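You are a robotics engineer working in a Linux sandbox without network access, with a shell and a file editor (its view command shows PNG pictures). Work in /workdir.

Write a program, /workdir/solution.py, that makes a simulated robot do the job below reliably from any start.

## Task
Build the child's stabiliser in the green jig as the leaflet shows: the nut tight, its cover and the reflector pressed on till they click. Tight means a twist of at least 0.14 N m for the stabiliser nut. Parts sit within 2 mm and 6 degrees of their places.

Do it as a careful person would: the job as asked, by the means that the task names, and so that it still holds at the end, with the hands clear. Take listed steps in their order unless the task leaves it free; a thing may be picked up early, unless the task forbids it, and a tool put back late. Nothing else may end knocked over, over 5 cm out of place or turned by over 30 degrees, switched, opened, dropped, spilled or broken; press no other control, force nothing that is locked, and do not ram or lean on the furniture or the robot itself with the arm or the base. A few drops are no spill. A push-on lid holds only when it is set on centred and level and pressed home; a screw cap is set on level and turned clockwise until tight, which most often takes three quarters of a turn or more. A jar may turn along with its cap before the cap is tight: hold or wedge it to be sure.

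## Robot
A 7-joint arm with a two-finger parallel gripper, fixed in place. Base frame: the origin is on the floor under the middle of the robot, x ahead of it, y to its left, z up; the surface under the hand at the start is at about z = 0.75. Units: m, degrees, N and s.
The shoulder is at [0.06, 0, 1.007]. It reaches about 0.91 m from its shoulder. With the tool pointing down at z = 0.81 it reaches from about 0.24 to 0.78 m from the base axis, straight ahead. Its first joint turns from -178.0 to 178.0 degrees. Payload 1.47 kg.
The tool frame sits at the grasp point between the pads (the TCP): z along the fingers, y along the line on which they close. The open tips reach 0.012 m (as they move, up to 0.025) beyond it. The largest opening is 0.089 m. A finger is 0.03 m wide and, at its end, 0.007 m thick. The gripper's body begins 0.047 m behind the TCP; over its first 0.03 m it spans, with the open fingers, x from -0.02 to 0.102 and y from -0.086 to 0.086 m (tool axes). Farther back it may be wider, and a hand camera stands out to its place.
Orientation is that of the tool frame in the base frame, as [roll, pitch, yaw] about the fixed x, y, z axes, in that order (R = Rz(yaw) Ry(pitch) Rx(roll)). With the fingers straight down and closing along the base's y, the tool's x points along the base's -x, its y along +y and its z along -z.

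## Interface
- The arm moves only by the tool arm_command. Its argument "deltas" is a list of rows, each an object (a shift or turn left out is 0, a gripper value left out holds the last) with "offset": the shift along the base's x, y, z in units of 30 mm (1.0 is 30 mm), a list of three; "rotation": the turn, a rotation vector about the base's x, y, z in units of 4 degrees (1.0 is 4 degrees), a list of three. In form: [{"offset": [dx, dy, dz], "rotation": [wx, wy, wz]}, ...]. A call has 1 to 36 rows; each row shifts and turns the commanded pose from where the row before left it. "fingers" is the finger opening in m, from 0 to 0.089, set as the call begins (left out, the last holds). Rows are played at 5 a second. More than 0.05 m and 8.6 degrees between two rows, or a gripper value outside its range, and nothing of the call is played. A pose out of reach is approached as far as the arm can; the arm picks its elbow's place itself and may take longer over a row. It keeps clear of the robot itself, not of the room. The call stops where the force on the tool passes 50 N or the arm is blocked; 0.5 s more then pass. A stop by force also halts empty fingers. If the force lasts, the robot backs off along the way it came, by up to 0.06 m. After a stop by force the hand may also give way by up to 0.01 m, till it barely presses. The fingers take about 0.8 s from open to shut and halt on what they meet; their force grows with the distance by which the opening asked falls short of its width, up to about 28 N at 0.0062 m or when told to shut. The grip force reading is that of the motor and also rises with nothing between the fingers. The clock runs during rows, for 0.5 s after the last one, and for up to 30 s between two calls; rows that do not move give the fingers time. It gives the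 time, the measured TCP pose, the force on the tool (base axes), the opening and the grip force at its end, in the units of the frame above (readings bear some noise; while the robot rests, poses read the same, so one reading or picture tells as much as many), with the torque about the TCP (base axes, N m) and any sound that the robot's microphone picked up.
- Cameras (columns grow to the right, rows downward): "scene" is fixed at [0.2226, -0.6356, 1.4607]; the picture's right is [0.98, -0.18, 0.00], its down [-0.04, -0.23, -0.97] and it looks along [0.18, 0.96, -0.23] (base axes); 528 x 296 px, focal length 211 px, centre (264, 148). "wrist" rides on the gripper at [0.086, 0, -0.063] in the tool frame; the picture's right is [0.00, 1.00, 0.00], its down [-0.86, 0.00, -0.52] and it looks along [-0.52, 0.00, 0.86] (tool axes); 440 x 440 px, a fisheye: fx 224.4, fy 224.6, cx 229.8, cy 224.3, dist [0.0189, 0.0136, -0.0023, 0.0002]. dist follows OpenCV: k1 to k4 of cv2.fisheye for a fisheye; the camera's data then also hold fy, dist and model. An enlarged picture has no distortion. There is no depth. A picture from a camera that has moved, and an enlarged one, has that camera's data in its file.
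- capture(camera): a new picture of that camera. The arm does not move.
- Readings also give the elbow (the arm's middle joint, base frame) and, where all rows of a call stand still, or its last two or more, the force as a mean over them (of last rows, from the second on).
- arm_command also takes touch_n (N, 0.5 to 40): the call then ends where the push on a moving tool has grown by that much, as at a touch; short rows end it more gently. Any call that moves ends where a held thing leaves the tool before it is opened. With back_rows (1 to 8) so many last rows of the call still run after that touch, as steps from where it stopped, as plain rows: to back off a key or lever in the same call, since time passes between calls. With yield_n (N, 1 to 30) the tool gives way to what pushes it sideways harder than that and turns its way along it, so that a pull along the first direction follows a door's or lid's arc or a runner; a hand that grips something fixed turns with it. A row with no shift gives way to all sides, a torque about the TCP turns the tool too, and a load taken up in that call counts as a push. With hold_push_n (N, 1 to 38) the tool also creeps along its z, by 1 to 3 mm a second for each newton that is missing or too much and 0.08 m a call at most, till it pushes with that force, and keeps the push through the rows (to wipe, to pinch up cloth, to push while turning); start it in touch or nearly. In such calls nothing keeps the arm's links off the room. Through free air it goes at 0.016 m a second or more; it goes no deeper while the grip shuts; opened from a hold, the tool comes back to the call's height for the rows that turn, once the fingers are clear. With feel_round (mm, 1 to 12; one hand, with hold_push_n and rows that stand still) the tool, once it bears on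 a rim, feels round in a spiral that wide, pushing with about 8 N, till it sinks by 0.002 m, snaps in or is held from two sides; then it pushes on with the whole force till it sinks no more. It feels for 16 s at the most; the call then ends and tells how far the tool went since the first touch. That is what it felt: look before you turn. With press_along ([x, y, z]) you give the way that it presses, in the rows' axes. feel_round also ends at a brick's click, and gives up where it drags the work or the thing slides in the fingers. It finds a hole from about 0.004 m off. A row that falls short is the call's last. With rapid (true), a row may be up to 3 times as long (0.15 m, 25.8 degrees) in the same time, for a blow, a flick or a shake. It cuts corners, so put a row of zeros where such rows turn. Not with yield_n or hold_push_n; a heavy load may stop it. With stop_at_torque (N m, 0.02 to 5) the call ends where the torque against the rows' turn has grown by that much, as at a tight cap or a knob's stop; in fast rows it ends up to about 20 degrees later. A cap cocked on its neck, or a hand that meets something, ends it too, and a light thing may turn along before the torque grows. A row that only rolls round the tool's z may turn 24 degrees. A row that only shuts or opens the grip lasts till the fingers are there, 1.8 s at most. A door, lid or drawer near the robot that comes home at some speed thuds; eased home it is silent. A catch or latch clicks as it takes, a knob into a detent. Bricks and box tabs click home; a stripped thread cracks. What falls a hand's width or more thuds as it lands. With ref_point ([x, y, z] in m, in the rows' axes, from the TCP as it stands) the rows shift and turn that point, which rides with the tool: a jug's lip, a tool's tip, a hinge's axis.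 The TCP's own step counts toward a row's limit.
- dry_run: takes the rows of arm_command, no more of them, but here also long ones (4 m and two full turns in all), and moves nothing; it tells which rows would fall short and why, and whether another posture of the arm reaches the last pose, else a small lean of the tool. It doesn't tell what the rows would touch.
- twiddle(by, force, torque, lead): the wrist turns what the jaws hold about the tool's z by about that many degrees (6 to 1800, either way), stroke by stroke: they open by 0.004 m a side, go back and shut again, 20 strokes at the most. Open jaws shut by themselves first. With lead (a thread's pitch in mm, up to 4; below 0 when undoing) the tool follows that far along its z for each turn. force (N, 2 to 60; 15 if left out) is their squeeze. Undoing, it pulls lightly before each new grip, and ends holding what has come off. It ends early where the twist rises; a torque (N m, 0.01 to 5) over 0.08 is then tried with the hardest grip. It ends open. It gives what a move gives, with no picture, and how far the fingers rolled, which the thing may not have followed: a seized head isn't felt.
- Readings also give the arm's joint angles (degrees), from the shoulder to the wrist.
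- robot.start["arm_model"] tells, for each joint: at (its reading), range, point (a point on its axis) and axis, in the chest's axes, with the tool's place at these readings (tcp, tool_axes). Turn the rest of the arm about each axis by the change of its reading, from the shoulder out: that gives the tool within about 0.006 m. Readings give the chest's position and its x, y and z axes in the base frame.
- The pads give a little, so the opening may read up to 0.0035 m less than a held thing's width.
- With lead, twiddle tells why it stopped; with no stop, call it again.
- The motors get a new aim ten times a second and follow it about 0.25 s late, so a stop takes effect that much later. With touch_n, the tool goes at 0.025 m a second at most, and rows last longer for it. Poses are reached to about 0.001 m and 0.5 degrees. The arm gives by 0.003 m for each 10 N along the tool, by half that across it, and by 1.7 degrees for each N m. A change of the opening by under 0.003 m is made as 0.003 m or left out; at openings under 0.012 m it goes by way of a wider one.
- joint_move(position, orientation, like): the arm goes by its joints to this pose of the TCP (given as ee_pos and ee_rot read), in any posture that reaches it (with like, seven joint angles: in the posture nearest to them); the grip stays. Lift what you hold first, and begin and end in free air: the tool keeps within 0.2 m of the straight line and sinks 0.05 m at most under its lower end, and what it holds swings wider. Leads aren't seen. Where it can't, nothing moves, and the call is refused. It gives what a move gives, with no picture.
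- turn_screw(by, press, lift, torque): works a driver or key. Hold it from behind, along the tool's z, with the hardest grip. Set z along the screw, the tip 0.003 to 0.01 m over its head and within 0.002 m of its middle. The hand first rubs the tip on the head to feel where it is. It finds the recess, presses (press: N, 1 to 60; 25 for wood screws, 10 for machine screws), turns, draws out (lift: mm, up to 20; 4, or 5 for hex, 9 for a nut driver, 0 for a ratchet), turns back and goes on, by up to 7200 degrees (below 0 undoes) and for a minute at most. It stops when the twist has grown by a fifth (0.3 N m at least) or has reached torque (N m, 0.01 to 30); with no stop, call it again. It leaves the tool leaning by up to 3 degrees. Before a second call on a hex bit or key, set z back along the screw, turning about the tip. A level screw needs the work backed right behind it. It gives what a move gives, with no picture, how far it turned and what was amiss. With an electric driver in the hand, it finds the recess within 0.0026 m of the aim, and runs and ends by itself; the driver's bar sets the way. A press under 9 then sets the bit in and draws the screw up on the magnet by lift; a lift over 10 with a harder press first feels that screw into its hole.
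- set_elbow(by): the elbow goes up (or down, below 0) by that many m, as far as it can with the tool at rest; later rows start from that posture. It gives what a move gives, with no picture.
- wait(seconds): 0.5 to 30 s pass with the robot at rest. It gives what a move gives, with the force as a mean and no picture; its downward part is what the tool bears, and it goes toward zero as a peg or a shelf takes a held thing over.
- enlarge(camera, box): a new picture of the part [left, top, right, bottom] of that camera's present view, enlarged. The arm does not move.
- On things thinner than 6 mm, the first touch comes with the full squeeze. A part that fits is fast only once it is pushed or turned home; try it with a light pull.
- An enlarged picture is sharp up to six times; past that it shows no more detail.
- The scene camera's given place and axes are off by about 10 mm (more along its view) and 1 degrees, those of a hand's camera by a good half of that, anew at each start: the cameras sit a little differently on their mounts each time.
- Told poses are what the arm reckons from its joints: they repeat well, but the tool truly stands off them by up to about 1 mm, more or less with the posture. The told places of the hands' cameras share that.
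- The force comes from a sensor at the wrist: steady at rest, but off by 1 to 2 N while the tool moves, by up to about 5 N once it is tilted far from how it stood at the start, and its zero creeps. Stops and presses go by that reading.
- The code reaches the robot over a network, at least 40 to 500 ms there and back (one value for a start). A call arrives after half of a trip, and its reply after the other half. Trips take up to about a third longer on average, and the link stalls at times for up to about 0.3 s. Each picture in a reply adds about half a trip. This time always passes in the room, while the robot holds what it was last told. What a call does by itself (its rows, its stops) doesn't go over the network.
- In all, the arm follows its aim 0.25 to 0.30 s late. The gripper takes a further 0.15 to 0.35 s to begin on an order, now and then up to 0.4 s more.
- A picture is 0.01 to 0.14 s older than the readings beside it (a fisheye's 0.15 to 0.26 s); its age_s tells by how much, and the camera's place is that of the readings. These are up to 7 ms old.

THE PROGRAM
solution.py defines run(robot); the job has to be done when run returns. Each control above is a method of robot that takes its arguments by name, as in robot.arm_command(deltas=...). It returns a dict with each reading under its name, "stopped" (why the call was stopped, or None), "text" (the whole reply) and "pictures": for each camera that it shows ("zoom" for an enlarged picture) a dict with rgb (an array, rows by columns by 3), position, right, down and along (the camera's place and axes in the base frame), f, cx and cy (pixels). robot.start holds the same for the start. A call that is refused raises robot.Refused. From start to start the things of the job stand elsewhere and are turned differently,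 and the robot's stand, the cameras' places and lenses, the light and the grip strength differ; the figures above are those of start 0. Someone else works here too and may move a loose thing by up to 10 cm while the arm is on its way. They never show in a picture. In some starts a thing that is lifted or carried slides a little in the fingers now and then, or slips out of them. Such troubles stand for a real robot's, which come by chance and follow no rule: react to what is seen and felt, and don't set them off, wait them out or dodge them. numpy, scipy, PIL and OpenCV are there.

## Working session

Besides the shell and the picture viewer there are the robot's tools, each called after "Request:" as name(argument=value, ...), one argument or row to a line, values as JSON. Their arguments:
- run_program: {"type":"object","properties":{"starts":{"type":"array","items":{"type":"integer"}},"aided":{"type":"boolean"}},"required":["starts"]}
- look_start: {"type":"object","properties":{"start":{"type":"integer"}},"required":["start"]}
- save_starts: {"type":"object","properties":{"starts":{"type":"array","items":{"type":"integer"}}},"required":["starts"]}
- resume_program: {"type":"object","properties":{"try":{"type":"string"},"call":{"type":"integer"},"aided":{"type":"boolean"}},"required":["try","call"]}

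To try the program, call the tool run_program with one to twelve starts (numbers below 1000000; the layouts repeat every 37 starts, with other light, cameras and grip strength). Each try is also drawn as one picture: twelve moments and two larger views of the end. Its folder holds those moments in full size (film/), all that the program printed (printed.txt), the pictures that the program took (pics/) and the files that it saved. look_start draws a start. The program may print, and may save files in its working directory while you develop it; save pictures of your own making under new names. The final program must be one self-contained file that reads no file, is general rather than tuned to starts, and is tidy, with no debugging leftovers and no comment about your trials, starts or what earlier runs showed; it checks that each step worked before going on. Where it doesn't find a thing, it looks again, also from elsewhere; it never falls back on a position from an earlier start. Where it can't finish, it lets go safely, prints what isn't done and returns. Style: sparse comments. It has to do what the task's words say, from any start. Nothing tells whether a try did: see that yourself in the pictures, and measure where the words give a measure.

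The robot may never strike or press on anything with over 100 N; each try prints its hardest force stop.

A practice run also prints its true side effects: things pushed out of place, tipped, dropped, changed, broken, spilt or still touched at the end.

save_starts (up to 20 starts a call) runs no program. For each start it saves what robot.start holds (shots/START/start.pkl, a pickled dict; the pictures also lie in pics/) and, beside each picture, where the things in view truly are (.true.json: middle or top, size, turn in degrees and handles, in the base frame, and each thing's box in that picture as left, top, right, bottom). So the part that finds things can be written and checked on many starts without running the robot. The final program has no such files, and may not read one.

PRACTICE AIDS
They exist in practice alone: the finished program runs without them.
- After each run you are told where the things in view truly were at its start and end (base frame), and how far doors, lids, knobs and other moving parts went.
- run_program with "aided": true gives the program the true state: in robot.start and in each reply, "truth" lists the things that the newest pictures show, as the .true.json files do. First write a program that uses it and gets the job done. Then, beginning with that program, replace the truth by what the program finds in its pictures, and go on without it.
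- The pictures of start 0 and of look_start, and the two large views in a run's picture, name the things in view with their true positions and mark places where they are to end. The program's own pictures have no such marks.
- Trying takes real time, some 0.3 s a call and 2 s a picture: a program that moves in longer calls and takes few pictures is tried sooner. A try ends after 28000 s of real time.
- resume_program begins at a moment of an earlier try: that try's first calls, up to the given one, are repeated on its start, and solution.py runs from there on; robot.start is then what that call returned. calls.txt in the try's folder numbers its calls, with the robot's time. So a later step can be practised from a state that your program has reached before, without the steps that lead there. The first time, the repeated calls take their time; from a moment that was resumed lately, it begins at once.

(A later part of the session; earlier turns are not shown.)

```bash
cd /workdir; ls; wc -l src/*.py *.py; cat src/a_core.py
```

```text
ba.pkl
ba.py
base.py
c1.py
c2.py
c3.py
c4.py
c5.py
c6.py
c7.py
d1.py
d2.py
dev.py
j1.py
jigfit.pkl
lay.py
m2.py
m3.py
m4.py
m5.py
meas.py
mont.py
off.py
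pics
runs
shots
solution.py
src
start0
t1.py
t2.py
t3.py
t4.py
t5.py
t6.py
t7.py
t8.py
   278 src/a_core.py
   184 src/b_view.py
    73 src/c_things.py
   193 src/c_units.py
   178 src/d_site.py
   110 src/f_hand.py
    52 ba.py
    78 base.py
    40 c1.py
    32 c2.py
     6 c3.py
    58 c4.py
    16 c5.py
     9 c6.py
    11 c7.py
    16 d1.py
    18 d2.py
    28 dev.py
    11 j1.py
    11 lay.py
    19 m2.py
    40 m3.py
    40 m4.py
    14 m5.py
    53 meas.py
    16 mont.py
    40 off.py
   998 solution.py
    18 t1.py
    17 t2.py
    20 t3.py
    39 t4.py
    20 t5.py
    21 t6.py
    41 t7.py
    22 t8.py
  2820 total
"""Builds the child's stabiliser in the green jig. Lengths are in mm, angles in degrees."""
from collections import namedtuple
from itertools import product

import cv2
import numpy as np
from scipy.optimize import least_squares
from scipy.spatial.transform import Rotation

UP = np.array([0.0, 0.0, 1.0])
OPEN = 88.0


class Trouble(Exception):
    """A step did not work."""


# ---------------------------------------------------------------- geometry

def vec(*xs):
    return np.array(xs, float)


def norm(v):
    return np.linalg.norm(v, axis=-1)


def wrap(angle, period=360.0):
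    return (angle + period / 2) % period - period / 2


def bearing(v):
    return np.degrees(np.arctan2(v[1], v[0]))


def turn(*rotvec):
    return cv2.Rodrigues(np.radians(vec(*rotvec)))[0]


def turn_of(R):
    return np.degrees(Rotation.from_matrix(R).as_rotvec())


class Frame:
    def __init__(self, p, R=np.eye(3)):
        self.p, self.R = np.array(p, float), R

    def __call__(self, *local):
        return np.asarray(local[0] if len(local) == 1 else local, float) @ self.R.T + self.p

    def __mul__(self, other):
        return Frame(self(other.p), self.R @ other.R)

    def local(self, points):
        return (points - self.p) @ self.R

    def inverse(self):
        return Frame(-self.p @ self.R, self.R.T)

    def moved(self, shift):
        return Frame(self.p + shift, self.R)

    @property
    def yaw(self):
        return bearing(self.R[:, 0])

    @property
    def lean(self):
        return np.degrees(np.arccos(np.clip(self.R[2, 2], -1, 1)))


def upright(p, yaw=0.0):
    return Frame(p, turn(0, 0, yaw))


def tool_frame(p, yaw, tilt=0.0):
    """Fingers down with the camera towards yaw; a tilt swings the camera over the fingertips."""
    return Frame(p, turn(0, 0, yaw) @ turn(0, -tilt, 0) @ np.diag([1.0, -1.0, -1.0]))


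def tool_angles(tool):
    yaw = wrap(bearing(tool.R[:, 1]) + 90)
    return yaw, np.degrees(np.arctan2(tool.R[2, 0], -tool.R[2, 2]))


class Box:
    def __init__(self, x, y, z, frame=Frame((0, 0, 0))):
        self.span, self.frame = np.sort(vec(x, y, z)), frame

    def at(self, frame):
        return Box(*self.span, frame * self.frame)

    def distance(self, points):
        out = np.abs(self.frame.local(points) - self.span.mean(1)) - np.ptp(self.span, axis=1) / 2
        return norm(np.maximum(out, 0)) + np.minimum(out.max(-1), 0)

    def hides(self, eye, points, margin=0.0):
        eye = self.frame.local(eye)
        way = self.frame.local(points) - eye + 1e-9
        a, b = (self.span[:, 0] - margin - eye) / way, (self.span[:, 1] + margin - eye) / way
        return np.maximum(np.minimum(a, b).max(-1), 0) < np.minimum(np.maximum(a, b).min(-1), 1)

    def skin(self, step=6.0):
        axes = [np.linspace(lo, hi, int((hi - lo) / step) + 2) for lo, hi in self.span]
        grid = np.stack(np.meshgrid(*axes), -1).reshape(-1, 3)
        return self.frame(grid[((grid == self.span[:, 0]) | (grid == self.span[:, 1])).any(1)])


def drum(radius, low, high):
    """Points on the wall and top of an upright cylinder."""
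    rims = [(radius, z) for z in np.linspace(low, high, int((high - low) / 6) + 2)]
    rims += [(r, high) for r in np.arange(0.1, radius, 6)]
    return np.vstack([ring(r, z, int(r * 1.5) + 6)[:, :3] for r, z in rims])


# Outlines are rows of a point and its tangent.
def ring(radius, z, n=48, start=0.0, end=360.0, x=0.0):
    a = np.radians(start + (np.arange(n) + 0.5) * (end - start) / n)
    return np.c_[x + radius * np.cos(a), radius * np.sin(a), np.full(n, z), -np.sin(a), np.cos(a), np.zeros(n)]


def line(a, b, n=10):
    a, b = vec(*a), vec(*b)
    return np.c_[a + np.linspace(0.1, 0.9, n)[:, None] * (b - a), np.tile((b - a) / norm(b - a), (n, 1))]


def hexagon(flats, z):
    corners = ring(flats / 3 ** 0.5, z, 6)[:, :3]
    return np.vstack([line(corners[k - 1], corners[k], 8) for k in range(6)])


def facing(outline, eye):
    """Which points of an anticlockwise outline lie on a wall that the eye sees."""
    return (np.cross(outline[:, 3:], UP) * (eye - outline[:, :3])).sum(1) > 0


def near_side(outline, eye):
    return outline[facing(outline, eye)]


def far_side(outline, eye):
    return outline[~facing(outline, eye)]


def flanks(radius, low, high, eye, n=12):
    """The two side lines of an upright cylinder."""
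    away = np.hypot(eye[0], eye[1])
    if away < radius + 25:
        return np.zeros((0, 6))
    angles = np.radians(bearing(eye)) + vec(-1, 1) * np.arccos(radius / away)
    feet = radius * np.c_[np.cos(angles), np.sin(angles)]
    return np.vstack([line((*f, low), (*f, high), n) for f in feet])


# ---------------------------------------------------------------- the arm

def tip_depth(gap):
    """How far the fingertips reach beyond the tool's origin."""
    return np.sqrt(55.0 ** 2 - (gap / 2 - 9.0) ** 2) - 30.0


def hand_boxes(gap):
    tip, inner = tip_depth(gap), gap / 2
    boxes = [Box((-26, 26), (-53, 53), (-95, -47)), Box((-39, 39), (-53, 53), (-160, -95)),
             Box((-62, -30), (-18, 18), (-130, -78)), Box((-48, 48), (-62, 62), (-300, -160))]
    for s in (-1, 1):
        boxes += [Box((-15.5, 15.5), (s * inner, s * (inner + 8)), (tip - 16, tip)),
                  Box((-16, 16), (s * inner, s * (inner + 15)), (tip - 44, tip - 16)),
                  Box((-17, 17), (s * inner, s * (inner + 32)), (-50, tip - 44)),
                  Box((-9, 9), (s * inner, s * (61 + gap * 0.29)), (-85, -38))]
    return boxes


CAMERA_BOXES = [Box((66, 108), (-15, 15), (-88, -46)), Box((30, 90), (-7, 7), (-125, -70))]


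class Arm:
    def __init__(self, robot):
        self.robot = robot
        self.read(robot.start)
        self.aim = self.tool
        model = robot.start["arm_model"]
        chest = vec(*robot.start["chest position"]) * 1000
        self.zero, self.limits = vec(*model["at"]), np.array(model["range"])
        self.pivots = np.array(model["point"]) * 1000 + chest
        self.axes = np.array(model["axis"]) / norm(np.array(model["axis"]))[:, None]
        self.home = Frame(vec(*model["tcp"]) * 1000 + chest, self.tool.R)
        self.shoulder = self.pivots[0]

    def read(self, reply):
        self.reply = reply
        self.tool = Frame(vec(*reply["ee_pos"]) * 1000, Rotation.from_euler("xyz", reply["ee_rot"], degrees=True).as_matrix())
        self.gap = reply["finger_gap"] * 1000
        self.force = vec(*reply["wrist_force"])
        self.joints = vec(*reply["joint angles"])
        return reply

    def forward(self, joints):
        chain, pivots, axes = Frame((0, 0, 0)), [], []
        for pivot, axis, angle in zip(self.pivots, self.axes, joints - self.zero):
            pivots.append(chain(pivot))
            axes.append(chain.R @ axis)
            R = turn(*axis * angle)
            chain = chain * Frame(pivot - R @ pivot, R)
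        return chain * self.home, np.array(pivots), np.array(axes)

    def wrist_roll(self, tool):
        return wrap(bearing(tool.p - self.shoulder) - tool_angles(tool)[0])

    def wrist_point(self, tool):
        flange = tool(0, 0, -247)
        out = flange - self.shoulder
        out -= tool.R[:, 2] * (out @ tool.R[:, 2])
        return flange - 76 * out / norm(out)

    def reaches(self, tool):
        return 215 < norm(self.wrist_point(tool) - self.shoulder) < 641 and abs(self.wrist_roll(tool)) < 158

    def posture(self, tool):
        """Joint angles for the pose with the elbow up."""
        joints = vec(bearing(tool.p - self.shoulder), 20, 0, 90, 0, 70, self.wrist_roll(tool))
        for _ in range(40):
            now, pivots, axes = self.forward(joints)
            miss = np.r_[tool.p - now.p, 300 * np.radians(turn_of(tool.R @ now.R.T))]
            J = np.r_[np.cross(axes, now.p - pivots).T, 300 * axes.T]
            step = np.degrees(J.T @ np.linalg.solve(J @ J.T + 100 * np.eye(6), miss))
            joints = np.clip(joints + step * min(1, 20 / (np.abs(step).max() + 1e-9)), *self.limits.T)
        return joints

    def swing_to(self, tool):
        angles = Rotation.from_matrix(tool.R).as_euler("xyz", degrees=True)
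        self.read(self.robot.joint_move(position=(tool.p / 1000).tolist(), orientation=angles.tolist(),
                                        like=self.posture(tool).tolist()))
        self.aim = self.tool

    def between(self, a, b, step, angle=8.0):
        """Poses from a to b that turn the way round the wrist allows."""
        (yaw_a, tilt_a), (yaw_b, tilt_b) = tool_angles(a), tool_angles(b)
        sweep = wrap(bearing(b.p - self.shoulder) - bearing(a.p - self.shoulder)) - self.wrist_roll(b) + self.wrist_roll(a)
        n = int(max(norm(b.p - a.p) / step, np.hypot(sweep, tilt_b - tilt_a) / angle)) + 1
        return [tool_frame(a.p + (b.p - a.p) * k / n, yaw_a + sweep * k / n, tilt_a + (tilt_b - tilt_a) * k / n)
                for k in range(1, n)] + [b]

    def play(self, steps, **options):
        """Runs steps of shift and turn; tells whether they all ran."""
        rows = [{"offset": (shift / 30).tolist(), "rotation": (spin / 4).tolist()} for shift, spin in steps]
        for k in range(0, len(rows), 36):
            if self.read(self.robot.arm_command(deltas=rows[k:k + 36], **options))["stopped"]:
                self.aim = self.tool
                return False
        # The tool scatters round its aim, so each reading corrects the aim only in part.
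        miss = self.tool.p - self.aim.p - sum(shift for shift, _ in steps)
        self.aim = self.tool.moved(-0.7 * miss * (norm(miss) < 2))
        return True

    def follow(self, poses, **options):
        steps = [(b.p - a.p, turn_of(b.R @ a.R.T)) for a, b in zip([self.aim] + poses, poses)]
        return self.play(steps + still(2), **options)

    def move(self, tool, step=35.0, **options):
        return self.follow(self.between(self.aim, tool, step), **options)

    def shift(self, by, step=20.0, **options):
        n = int(norm(by) / step) + 1
        return self.play([(by / n, np.zeros(3))] * n + still(2), **options)

    def fingers(self, gap):
        rows = 4 + int(abs(gap - self.gap) / 20)
        self.play(still(rows), fingers=min(gap, OPEN) / 1000)

    def rest(self):
        self.read(self.robot.wait(seconds=0.5))


def still(rows):
    return [(np.zeros(3), np.zeros(3))] * rows
```

```bash
cd /workdir; cat src/b_view.py src/c_things.py
```

```text
# ---------------------------------------------------------------- pictures

class View:
    """A picture from the hand camera, whose told place is corrected by the mount error."""

    def __init__(self, picture, tool, gap, error):
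        self.rgb = picture["rgb"]
        self.smooth = cv2.GaussianBlur(self.rgb.astype(np.float32), (0, 0), 0.8)
        u, _, v = np.linalg.svd(np.c_[picture["right"], picture["down"], picture["along"]])
        self.told = Frame(vec(*picture["position"]) * 1000, u @ v)
        self.focal = vec(picture["f"], picture.get("fy", picture["f"]))
        self.centre = vec(picture["cx"], picture["cy"]) - 0.5
        self.dist = picture.get("dist")
        self.tool, self.gap = tool, gap
        self.eye = self.told * error

    def project(self, points, eye=None):
        d = (eye or self.eye).local(points)
        if self.dist is None:
            return d[..., :2] / np.maximum(d[..., 2:], 1e-3) * self.focal + self.centre
        r = norm(d[..., :2])[..., None] + 1e-9
        t = np.arctan2(r, d[..., 2:])
        return d[..., :2] / r * t * np.polyval([*self.dist[::-1], 1], t * t) * self.focal + self.centre

    def sample(self, image, pixels):
        flat = pixels.reshape(-1, pixels.shape[-2], 2).astype(np.float32)
        values = cv2.remap(image, flat, None, cv2.INTER_LINEAR, borderMode=cv2.BORDER_REPLICATE)
        return values.reshape(pixels.shape[:-1] + image.shape[2:])

    def shows(self, points, boxes=(), margin=1.0):
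        pixels = self.project(points)
        seen = ((pixels > 3) & (pixels < vec(*self.rgb.shape[1::-1]) - 4)).all(-1)
        if self.dist is not None:
            seen &= norm(pixels - self.centre) < 225
        for box in hand_boxes(self.gap)[4:] + hand_boxes(self.gap)[:1]:
            seen &= ~box.at(self.tool).hides(self.eye.p, points, margin)
        for box in boxes:
            seen &= ~box.hides(self.eye.p, points)
        return seen

    def scale(self, point):
        """Pixels to the millimetre at this point."""
        return self.focal[0] / (norm(point - self.eye.p) if self.dist is not None else self.eye.local(point)[2])

    def steps_across(self, points, tangents, reach):
        """The picture's colour steps along the outline's normals, out to reach pixels."""
        pixels = self.project(points)
        along = self.project(points + 0.1 * tangents) - pixels
        along /= norm(along)[:, None] + 1e-9
        across = along[:, ::-1] * (1, -1)
        offsets = np.arange(-np.ceil(reach) - 1.5, np.ceil(reach) + 2, 0.5)
        lines = pixels[:, None] + offsets[:, None] * across[:, None]
        colour = sum(self.sample(self.smooth, lines + k * along[:, None]) for k in (-1.5, 0, 1.5)) / 3
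        steps = norm(colour[:, 2:] - colour[:, :-2]) * 150 / (colour[:, 1:-1].mean(2) + 60)
        return pixels, across, offsets[1:-1], steps

    def edges(self, points, tangents, reach):
        """The nearest strong edge across each point: its pixel, normal and weight."""
        reach = max(2.0, reach * self.scale(points.mean(0)))
        pixels, across, offsets, steps = self.steps_across(points, tangents, reach)
        mid = steps[:, 1:-1]
        peak = (mid >= steps[:, 2:]) & (mid >= steps[:, :-2])
        k = np.argmax(peak * np.sqrt(mid) * np.exp(-0.5 * (offsets[1:-1] / reach) ** 2), 1)
        row = np.arange(len(k))
        a, b, c = steps[row, k], steps[row, k + 1], steps[row, k + 2]
        offset = offsets[k + 1] + 0.25 * (a - c) / np.minimum(a - 2 * b + c, -1e-6)
        return pixels + offset[:, None] * across, across, peak[row, k] * np.clip((b - 2) / 6, 0, 1)

    def outline(self, shape, frame, boxes=()):
        edges = shape(frame.local(self.eye.p))
        return edges[self.shows(frame(edges[:, :3]), boxes)]


def search(view, shape, frames, shifts, boxes=()):
    """Of the frames, each with any of the shifts, the one that lays the shape on the most edges."""
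    brightness = view.smooth.mean(2, keepdims=True) + 60
    dx, dy = (cv2.Sobel(view.smooth, cv2.CV_32F, *order) / 8 * 150 / brightness for order in ((1, 0), (0, 1)))
    tensor = cv2.GaussianBlur(np.dstack([(dx * dx).sum(2), (dx * dy).sum(2), (dy * dy).sum(2)]), (0, 0), 1.0)
    best = (-np.inf, frames[0])
    for frame in frames:
        edges = view.outline(shape, frame, boxes)
        if len(edges) < 12:
            continue
        points = frame(edges[:, :3])
        along = view.project(points + 0.1 * edges[:, 3:] @ frame.R.T) - view.project(points)
        u, v = (along / (norm(along)[:, None] + 1e-9)).T
        t = view.sample(tensor, view.project(points + shifts[:, None]))
        across = np.sqrt(np.maximum(t[..., 0] * v * v - 2 * t[..., 1] * u * v + t[..., 2] * u * u, 0))
        lengthwise = np.sqrt(np.maximum(t[..., 0] + t[..., 2] - across ** 2, 0))
        score = np.tanh(np.maximum(across - 1.5 * lengthwise, 0) / 6).mean(1)
        if score.max() > best[0]:
            best = (score.max(), frame.moved(shifts[score.argmax()]))
    return best[1]


def spins(frame, angles):
    return [frame * upright((0, 0, 0), angle) for angle in angles]


def grid_of(reach, step, a=(1, 0, 0), b=(0, 1, 0)):
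    line_ = np.arange(-int(reach / step), int(reach / step) + 1) * step
    return np.array([i * vec(*a) + j * vec(*b) for i in line_ for j in line_])


def softened(misses, width):
    return np.sign(misses) * width * np.sqrt(np.log1p((misses / width) ** 2))


def match(view, shape, frame, reach, boxes=()):
    """Pairs the outline with edges; gives a function for their distance in mm, and their weights."""
    edges = view.outline(shape, frame, boxes)
    if len(edges) < 8:
        return (lambda frame, eye=None: np.zeros(0)), np.zeros(0)
    pixels, across, weight = view.edges(frame(edges[:, :3]), edges[:, 3:] @ frame.R.T, reach)
    scale = view.scale(frame(edges[:, :3].mean(0)))
    return (lambda frame, eye=None: ((view.project(frame(edges[:, :3]), eye) - pixels) * across).sum(1) / scale), weight


def fit(views, shape, frame, slack, reaches=(1.0, 0.5, 0.3), boxes=(), axes=np.eye(3), prior=None):
    """Lays the shape on the pictures' edges. The slack is the doubt in each shift and turn along the
    axes. Gives the frame and the share of the outline that was found."""
    slack, prior = vec(*slack), prior or frame

    def posed(x):
        return Frame(prior.p + axes @ (x[:3] * slack[:3]), turn(*axes @ (x[3:] * slack[3:])) @ prior.R)

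    x = np.r_[(frame.p - prior.p) @ axes, turn_of(frame.R @ prior.R.T) @ axes] / np.maximum(slack, 1e-9) * (slack > 0)
    for reach in reaches:
        pairs = [match(view, shape, posed(x), reach, boxes) for view in views]
        x = least_squares(lambda x: np.concatenate(
            [softened(miss(posed(x)), reach / 2) * weight / 0.25 for miss, weight in pairs] + [x]), x, method="lm").x
    hits = np.concatenate([(np.abs(miss(posed(x))) < max(0.3, 0.8 / view.scale(frame.p))) * weight
                           for view, (miss, weight) in zip(views, pairs)])
    return posed(x), hits.mean() if len(hits) else 0.0


def ramp(x, low, high):
    return np.clip((x - low) / (high - low), 0, 1)


def tints(rgb):
    """Redness, yellowness and brightness on a log scale."""
    r, g, b = np.moveaxis(np.log(rgb.astype(np.float32) + 10), -1, 0)
    return r - g, g - b, (r + g + b) / 3


def ground(centre, yaw, half_x, half_y, step):
    """A level grid of points."""
    x, y = np.meshgrid(np.arange(-half_x, half_x + step / 2, step), np.arange(-half_y, half_y + step / 2, step))
    return upright(centre, yaw)(np.dstack([x, y, 0 * x]))


class Camera:
    def __init__(self, arm):
        self.arm = arm
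        self.error = Frame((0, 0, 0))
        self.mounts = []
        self.lens = self.view(arm.robot.start["pictures"]["wrist"])

    def view(self, picture):
        view = View(picture, self.arm.tool, self.arm.gap, self.error)
        if len(self.mounts) < 40:
            self.mounts.append(self.arm.tool.inverse() * view.told)
            R = Rotation.from_matrix([m.R for m in self.mounts]).mean().as_matrix()
            self.told_mount = Frame(np.mean([m.p for m in self.mounts], 0), R)
        view.tool = view.told * self.told_mount.inverse()
        return view

    @property
    def mount(self):
        return self.told_mount * self.error

    def wide(self):
        return self.view(self.arm.robot.capture(camera="wrist")["pictures"]["wrist"])

    def close(self, point, radius):
        """An enlarged picture of the ball of this radius round the point."""
        eye = self.arm.tool * self.mount
        half = np.clip(self.lens.focal[0] * np.arctan(radius / norm(point - eye.p)), 32, 130)
        x, y = np.clip(self.lens.project(point, eye), half, vec(*self.lens.rgb.shape[1::-1]) - half)
        box = [float(c) for c in (x - half, y - half, x + half, y + half)]
        return self.view(self.arm.robot.enlarge(camera="wrist", box=box)["pictures"]["zoom"])


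# ---------------------------------------------------------------- the things

# The jig's frame lies on the bench under the socket, with x towards the post.
PLATE = Box((-42, 168), (-30, 30), (0, 8))
POST = Box((127, 143), (-19, 19), (8, 102))
BOSS_TOP = 18.0


def socket_shape(eye):
    return np.vstack([ring(16.9, BOSS_TOP), hexagon(17.6, BOSS_TOP)])


def jig_shape(eye):
    corners = [(-41.7, -29.8, 7.8), (167.6, -29.8, 7.8), (167.6, 29.8, 7.8), (-41.7, 29.8, 7.8)]
    rim = np.vstack([line(corners[k - 1], corners[k], (14, 44)[k % 2]) for k in range(4)])
    foot = near_side(rim, eye) * (1, 1, 0, 1, 1, 1)
    edges = np.vstack([socket_shape(eye), far_side(rim, eye), foot])
    return edges[~POST.hides(eye, edges[:, :3], 1.0)]


# The leaflet's frame lies in its sheet, at the middle of the lower edge, with y up the page.
SHEET = Box((-210, 210), (0, 306), (-2, 0))
SHEET_SLOPE = Frame((0, 0, 0), turn(60, 0, 0))


def sheet_shape(eye):
    corners = [(-210, 220, 0), (-210, 0, 0), (210, 0, 0), (210, 220, 0)]
    edges = np.vstack([line(a, b, 40) for a, b in zip(corners, corners[1:])])
    return np.c_[SHEET_SLOPE(edges[:, :3]), edges[:, 3:] @ SHEET_SLOPE.R.T]


def greenness(view):
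    red, yellow, _ = tints(view.smooth)
    return ramp(-red, 0.08, 0.2) * ramp(yellow, 0.0, 0.1)


def spot_jig(view, level):
    """The place of a green plate of the jig's size in a wide picture, which way round unknown."""
    points = ground((*view.eye.p[:2], level + 6), 0, 520, 520, 4.0)
    seen = view.shows(points)
    green = view.sample(greenness(view), view.project(points)) * seen
    bare = view.sample(ramp(tints(view.smooth)[0], 0.03, 0.09), view.project(points)) * seen
    best = (0.0, None)
    for yaw in range(0, 180, 4):
        x, y = np.abs(np.moveaxis(ground((0, 0, 0), -yaw, 132, 132, 4.0)[..., :2], -1, 0))
        inside, around = (x < 100) & (y < 27), (x < 122) & (y < 49) & ((x > 108) | (y > 35))
        score = cv2.filter2D(green, -1, inside / inside.sum()) * cv2.filter2D(bare, -1, around / around.sum())
        if score.max() > best[0]:
            middle = points.reshape(-1, 3)[score.argmax()]
            best = (score.max(), upright((*middle[:2], level), yaw))
    return best[1] if best[0] > 0.45 else None


def spot_leaflet(view, near, bench_tint, reach, swing):
    """The leaflet's place, searched for round the frame given, or None."""
    red, yellow, light = tints(view.smooth)
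    paper = ramp(red + yellow - sum(bench_tint[:2]), -0.12, -0.24) * ramp(red, -0.15, -0.08) * ramp(light - bench_tint[2], -0.5, -0.2)
    edges = sheet_shape(None)
    outward = np.cross(edges[:, 3:], SHEET_SLOPE.R[:, 2])
    scores, frames = [], [near]
    for step, turn_step in ((10, 3.0), (3, 1.0)):
        best, shifts = (0.0, frames[-1]), grid_of(reach, step)
        for angle in np.arange(-swing, swing + 0.1, turn_step):
            frame = frames[-1] * upright((0, 0, 0), angle)
            inner, outer = (view.sample(paper, view.project(frame(edges[::2, :3] + side * outward[::2]) + shifts[:, None]))
                            for side in (-step - 3, step + 3))
            score = (inner * (1 - outer)).mean(1)
            if score.max() > best[0]:
                best = (score.max(), frame.moved(shifts[score.argmax()]))
        scores.append(best[0])
        frames.append(best[1])
        reach, swing = 12, 3
    return fit([view], sheet_shape, frames[-1], (4, 4, 0, 0, 0, 1.5), (4, 2))[0] if max(scores) > 0.4 else None
```

```bash
cd /workdir; cat src/c_units.py
```

```text
# A part's frame lies at the foot of its axis.
def can(radius, low, high, eye):
    top, foot = ring(radius, high), ring(radius, low)
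    return np.vstack([top if eye[2] > high else near_side(top, eye), foot if eye[2] < low else near_side(foot, eye),
                      flanks(radius, low, high, eye)])


def bolt_shape(eye):
    head = hexagon(16.9, 6.4)
    head = head[~Box((-5, 5), (-5, 5), (6.4, 65)).hides(eye, head[:, :3])]
    if eye[2] < 65:
        return np.vstack([head, near_side(hexagon(16.9, 0), eye), near_side(ring(4.4, 64.7, 24), eye), flanks(4.9, 8, 63, eye, 20)])
    return np.vstack([head, tip_shape(eye - (0, 0, 65)) + (0, 0, 65, 0, 0, 0), flanks(4.9, 42, 62, eye)])


def tip_shape(eye):
    return np.vstack([ring(4.0, 0, 32), near_side(ring(4.85, -0.9, 32), eye)])


def washer_shape(eye):
    return np.vstack([ring(12.4, 2.4, 64), ring(5.55, 2.5, 40)])


def bush_shape(eye):
    if eye[2] < 34:
        return can(7.5, 0.3, 33.7, eye)
    return np.vstack([ring(5.3, 33.4), far_side(ring(7.5, 33.5), eye), flanks(7.5, 8, 32, eye)])


def wheel_shape(eye):
    rim = ring(46.95, 21.0, 96)
    return np.vstack([ring(7.8, 32.8), ring(14.7, 33.0), rim[~Box((-14, 14), (-14, 14), (0, 33)).hides(eye, rim[:, :3])]])


def nut_shape(eye):
    return np.vstack([hexagon(16.9, 8.4), ring(5.3, 8.4, 32)])


def cover_shape(eye):
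    return np.vstack([far_side(ring(12.2, 15.0, 64), eye), near_side(ring(12.85, 0.3, 64), eye), flanks(12.9, 1, 13, eye)])


def reflector_shape(eye):
    return np.vstack([ring(10.5, 13.8, 64), near_side(ring(11.4, 7.2), eye)])


# The leg's frame lies under its bolt hole, with x towards the slot.
LEG_BEND = [(0, 0), (65, 0), (99, 36), (152, 36)]
REFLECTOR_HOLE = 42.0


def leg_shape(eye):
    edges = [ring(5.35, 4, 32), ring(2.8, 4, 16, x=REFLECTOR_HOLE), ring(12.9, 4, 24, 90, 270), ring(12.9, 40, 24, -90, 90, 152)]
    for (x0, z0), (x1, z1) in zip(LEG_BEND, LEG_BEND[1:]):
        edges += [line((x0, y, z0 + 4), (x1, y, z1 + 4), 16) for y in (-12.9, 12.9)]
    return np.vstack(edges)


LEG_BOXES = [Box((-13, 66), (-13, 13), (0, 4)), Box((97, 165), (-13, 13), (36, 40)),
             Box((0, 50), (-13, 13), (0, 4), Frame((65, 0, 0), turn(0, -46.6, 0)))]
LEG_REST = [Box((-8, 152), (-22, 22), (-20, -12)), Box((8, 32), (-22, 22), (-12, 0)), Box((122, 150), (-22, 22), (-12, 36))]
PEG_BOARD = [Box((-25, 25), (-25, 25), (-20, -10))]


class Kind:
    """The fingers close to width; their lowest corner stays above low, and they bear at the point grip."""

    def __init__(self, name, shape, radius, height, width, low, grip, period=0, boxes=None, body=None):
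        self.name, self.shape, self.radius, self.height = name, shape, radius, height
        self.width, self.low, self.grip, self.period = width, low, vec(*grip), period
        self.boxes = boxes or [Box((-radius, radius), (-radius, radius), (0, height))]
        self.body = drum(radius, 0, height) if body is None else body

    def hold(self, yaw, tilt):
        """The tool's frame in the part's."""
        room, c, s = self.grip[2] - self.low, np.cos(np.radians(tilt)), np.sin(np.radians(abs(tilt)))
        depth = min(14.0, room / (c + s))
        inset = min(15.0, (room - depth * c) / s) if tilt else 15.0
        tool = tool_frame(self.grip, yaw, tilt)
        return tool.moved(-tool.R @ vec(np.sign(tilt) * (inset - 15), 0, tip_depth(self.width) - depth))


BOLT = Kind("bolt", bolt_shape, 10, 65, 10, 34, (0, 0, 52), 60, body=np.vstack([drum(10, 0, 7), drum(5, 7, 65)]))
WASHER = Kind("washer", washer_shape, 12.5, 2.5, 25, -2.0, (0, 0, 1.25))
BUSH = Kind("bush", bush_shape, 7.5, 34, 15, 10, (0, 0, 24))
WHEEL = Kind("wheel", wheel_shape, 58, 33, 30, 21, (0, 0, 28), body=np.vstack([drum(58, 0, 22), drum(15, 22, 33)]))
LEG = Kind("leg", leg_shape, 90, 40, 26, -7, (58, 0, 2), 360, LEG_BOXES, np.vstack([box.skin() for box in LEG_BOXES]))
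NUT = Kind("nut", nut_shape, 10, 8.4, 17, 1.6, (0, 0, 5.5), 60)
COVER = Kind("cover", cover_shape, 13, 18, 26, 3, (0, 0, 9))
REFLECTOR = Kind("reflector", reflector_shape, 11.5, 15, 23, 7.6, (0, 0, 11))
KIT = {BOLT: 1, WASHER: 3, BUSH: 1, WHEEL: 1, LEG: 1, NUT: 1, COVER: 1, REFLECTOR: 1}


class Part:
    def __init__(self, kind, frame):
        self.kind, self.frame = kind, frame

    @property
    def middle(self):
        return self.frame(self.kind.body.mean(0))

    def points(self):
        return self.frame(self.kind.body)


def colours(view, bench_tint, boxes):
    """Maps of how well each pixel of an enlarged picture shows each stuff, and of what is in sight."""
    red, yellow, light = (tint - bench for tint, bench in zip(tints(view.smooth), bench_tint))
    grey = ramp(red + yellow, -0.13, -0.25) * ramp(red, -0.36, -0.27) * ramp(red, 0.05, -0.03)
    maps = {"steel": grey * ramp(light, -0.85, -0.45), "black": grey * ramp(light, -0.25, -0.5),
            "pink": ramp(red, 0.1, 0.25) * ramp(yellow, -0.2, -0.35), "orange": ramp(red, 0.1, 0.2) * ramp(yellow, 0.2, 0.4),
            "brass": ramp(yellow, 0.15, 0.35) * ramp(red, 0.4, 0.3), "dark": ramp(light, -0.7, -1.3),
            "bench": ramp(np.abs(red + yellow), 0.2, 0.1) * ramp(np.abs(red), 0.12, 0.07) * ramp(light, -1.1, -0.8)}
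    maps.update({"no " + name: 1 - shade for name, shade in maps.items()})
    pixels = np.dstack(np.meshgrid(*[np.arange(2.0, size, 4) for size in view.rgb.shape[1::-1]]))
    rays = np.dstack([(pixels - view.centre) / view.focal, np.ones(pixels.shape[:2])])
    in_sight = cv2.erode(view.shows(view.eye(rays * 2000), boxes, 3.0).astype(np.float32), np.ones((3, 3)))
    return maps, cv2.resize(in_sight, view.rgb.shape[1::-1])


# A way to rest is the part's frame over a spot of the ground, and the stuffs that then show above that spot.
Rest = namedtuple("Rest", "frame marks headings")


def rings(z, *radii):
    return np.vstack([ring(r, z, 10)[:, :3] for r in radii])


def bars(x0, x1, y, z0, z1=None):
    return np.vstack([line((x0, side, z0), (x1, side, z0 if z1 is None else z1), 6)[:, :3] for side in (-y, y)])


def standing(*marks):
    return Rest(Frame((0, 0, 0)), marks, (0,))


def toppled(foot, angle, *marks):
    return Rest(Frame(foot, turn(0, angle, 0)), marks, range(0, 360, 10))


RESTS = {
    BOLT: [standing(("steel", rings(65, 2)), ("steel", rings(6.4, 7)), ("no steel", rings(6, 14)), ("no steel", rings(65, 9)))],
    WASHER: [standing(("steel", rings(2.5, 7.5, 10.5)), ("no steel", rings(2.5, 3.5)), ("no steel", rings(2.5, 15.5)))],
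    BUSH: [standing(("brass", rings(34, 6.3)), ("dark", rings(34, 3)), ("no dark", rings(34, 6.8)), ("no brass", rings(34, 11)))],
    WHEEL: [standing(("pink", rings(33, 11)), ("pink", rings(21, 44)), ("steel", rings(21, 52)), ("no pink", rings(21, 52)))],
    LEG: [Rest(Frame((-50, 0, 0)), (("steel", bars(-45, 15, 8, 4)), ("steel", bars(45, 110, 9, 40)), ("steel", bars(15, 49, 7, 4, 40)),
                                    ("no steel", bars(-50, 15, 18, 4)), ("no steel", bars(50, 110, 18, 40)),
                                    ("no steel", bars(66, 102, 1, 40)), ("no steel", rings(4, 2) - (50, 0, 0))), range(0, 360, 4))],
    NUT: [standing(("steel", rings(8.4, 7)), ("no steel", rings(8.4, 3)), ("no steel", rings(8.4, 12)))],
    COVER: [standing(("black", rings(16, 4, 9)), ("no black", rings(12, 17)))],
    REFLECTOR: [standing(("orange", rings(15, 3, 8)), ("no orange", rings(15, 13)))],
}


class Sight:
    """An enlarged picture sorted into stuffs."""

    def __init__(self, view, bench_tint, boxes):
        self.view = view
        self.maps, self.in_sight = colours(view, bench_tint, boxes)

    def read(self, stuff, points):
        """How much of the stuff shows at the points, and whether they are in sight."""
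        pixels = self.view.project(points)
        return self.view.sample(self.maps[stuff], pixels), self.view.sample(self.in_sight, pixels)

    def likeness(self, marks, spots, R):
        score, sure = np.ones(len(spots)), np.ones(len(spots))
        for stuff, points in marks:
            shade, seen = self.read(stuff, spots[:, None] + points @ R.T)
            score *= (shade * seen).sum(1) / (seen.sum(1) + 1e-6)
            sure = np.minimum(sure, ramp(seen.mean(1), 0.5, 0.9))
        return score, sure


def spot_parts(sights, kind, rests, spots):
    """Scores and frames of the likeliest places of a part among a grid of spots."""
    found = []
    for rest in rests:
        stuff, points = rest.marks[0]
        hints = [sight.read(stuff, spots + points[0] * (len(rest.headings) == 1, len(rest.headings) == 1, 1)) for sight in sights]
        near = spots[sum(shade * seen for shade, seen in hints) > 0.3 * sum(seen for _, seen in hints) + 0.1][:30000]
        for heading in rest.headings if len(near) else ():
            scores, sure = np.moveaxis([sight.likeness(rest.marks, near, turn(0, 0, heading)) for sight in sights], 1, 0)
            score = (scores * sure).sum(0) / np.maximum(sure.sum(0), 1)
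            for _ in range(5):
                best = score.argmax()
                if score[best] > 0.1:
                    found.append((score[best], upright(near[best], heading) * rest.frame))
                score[norm(near - near[best]) < 15] = 0
    return found
```

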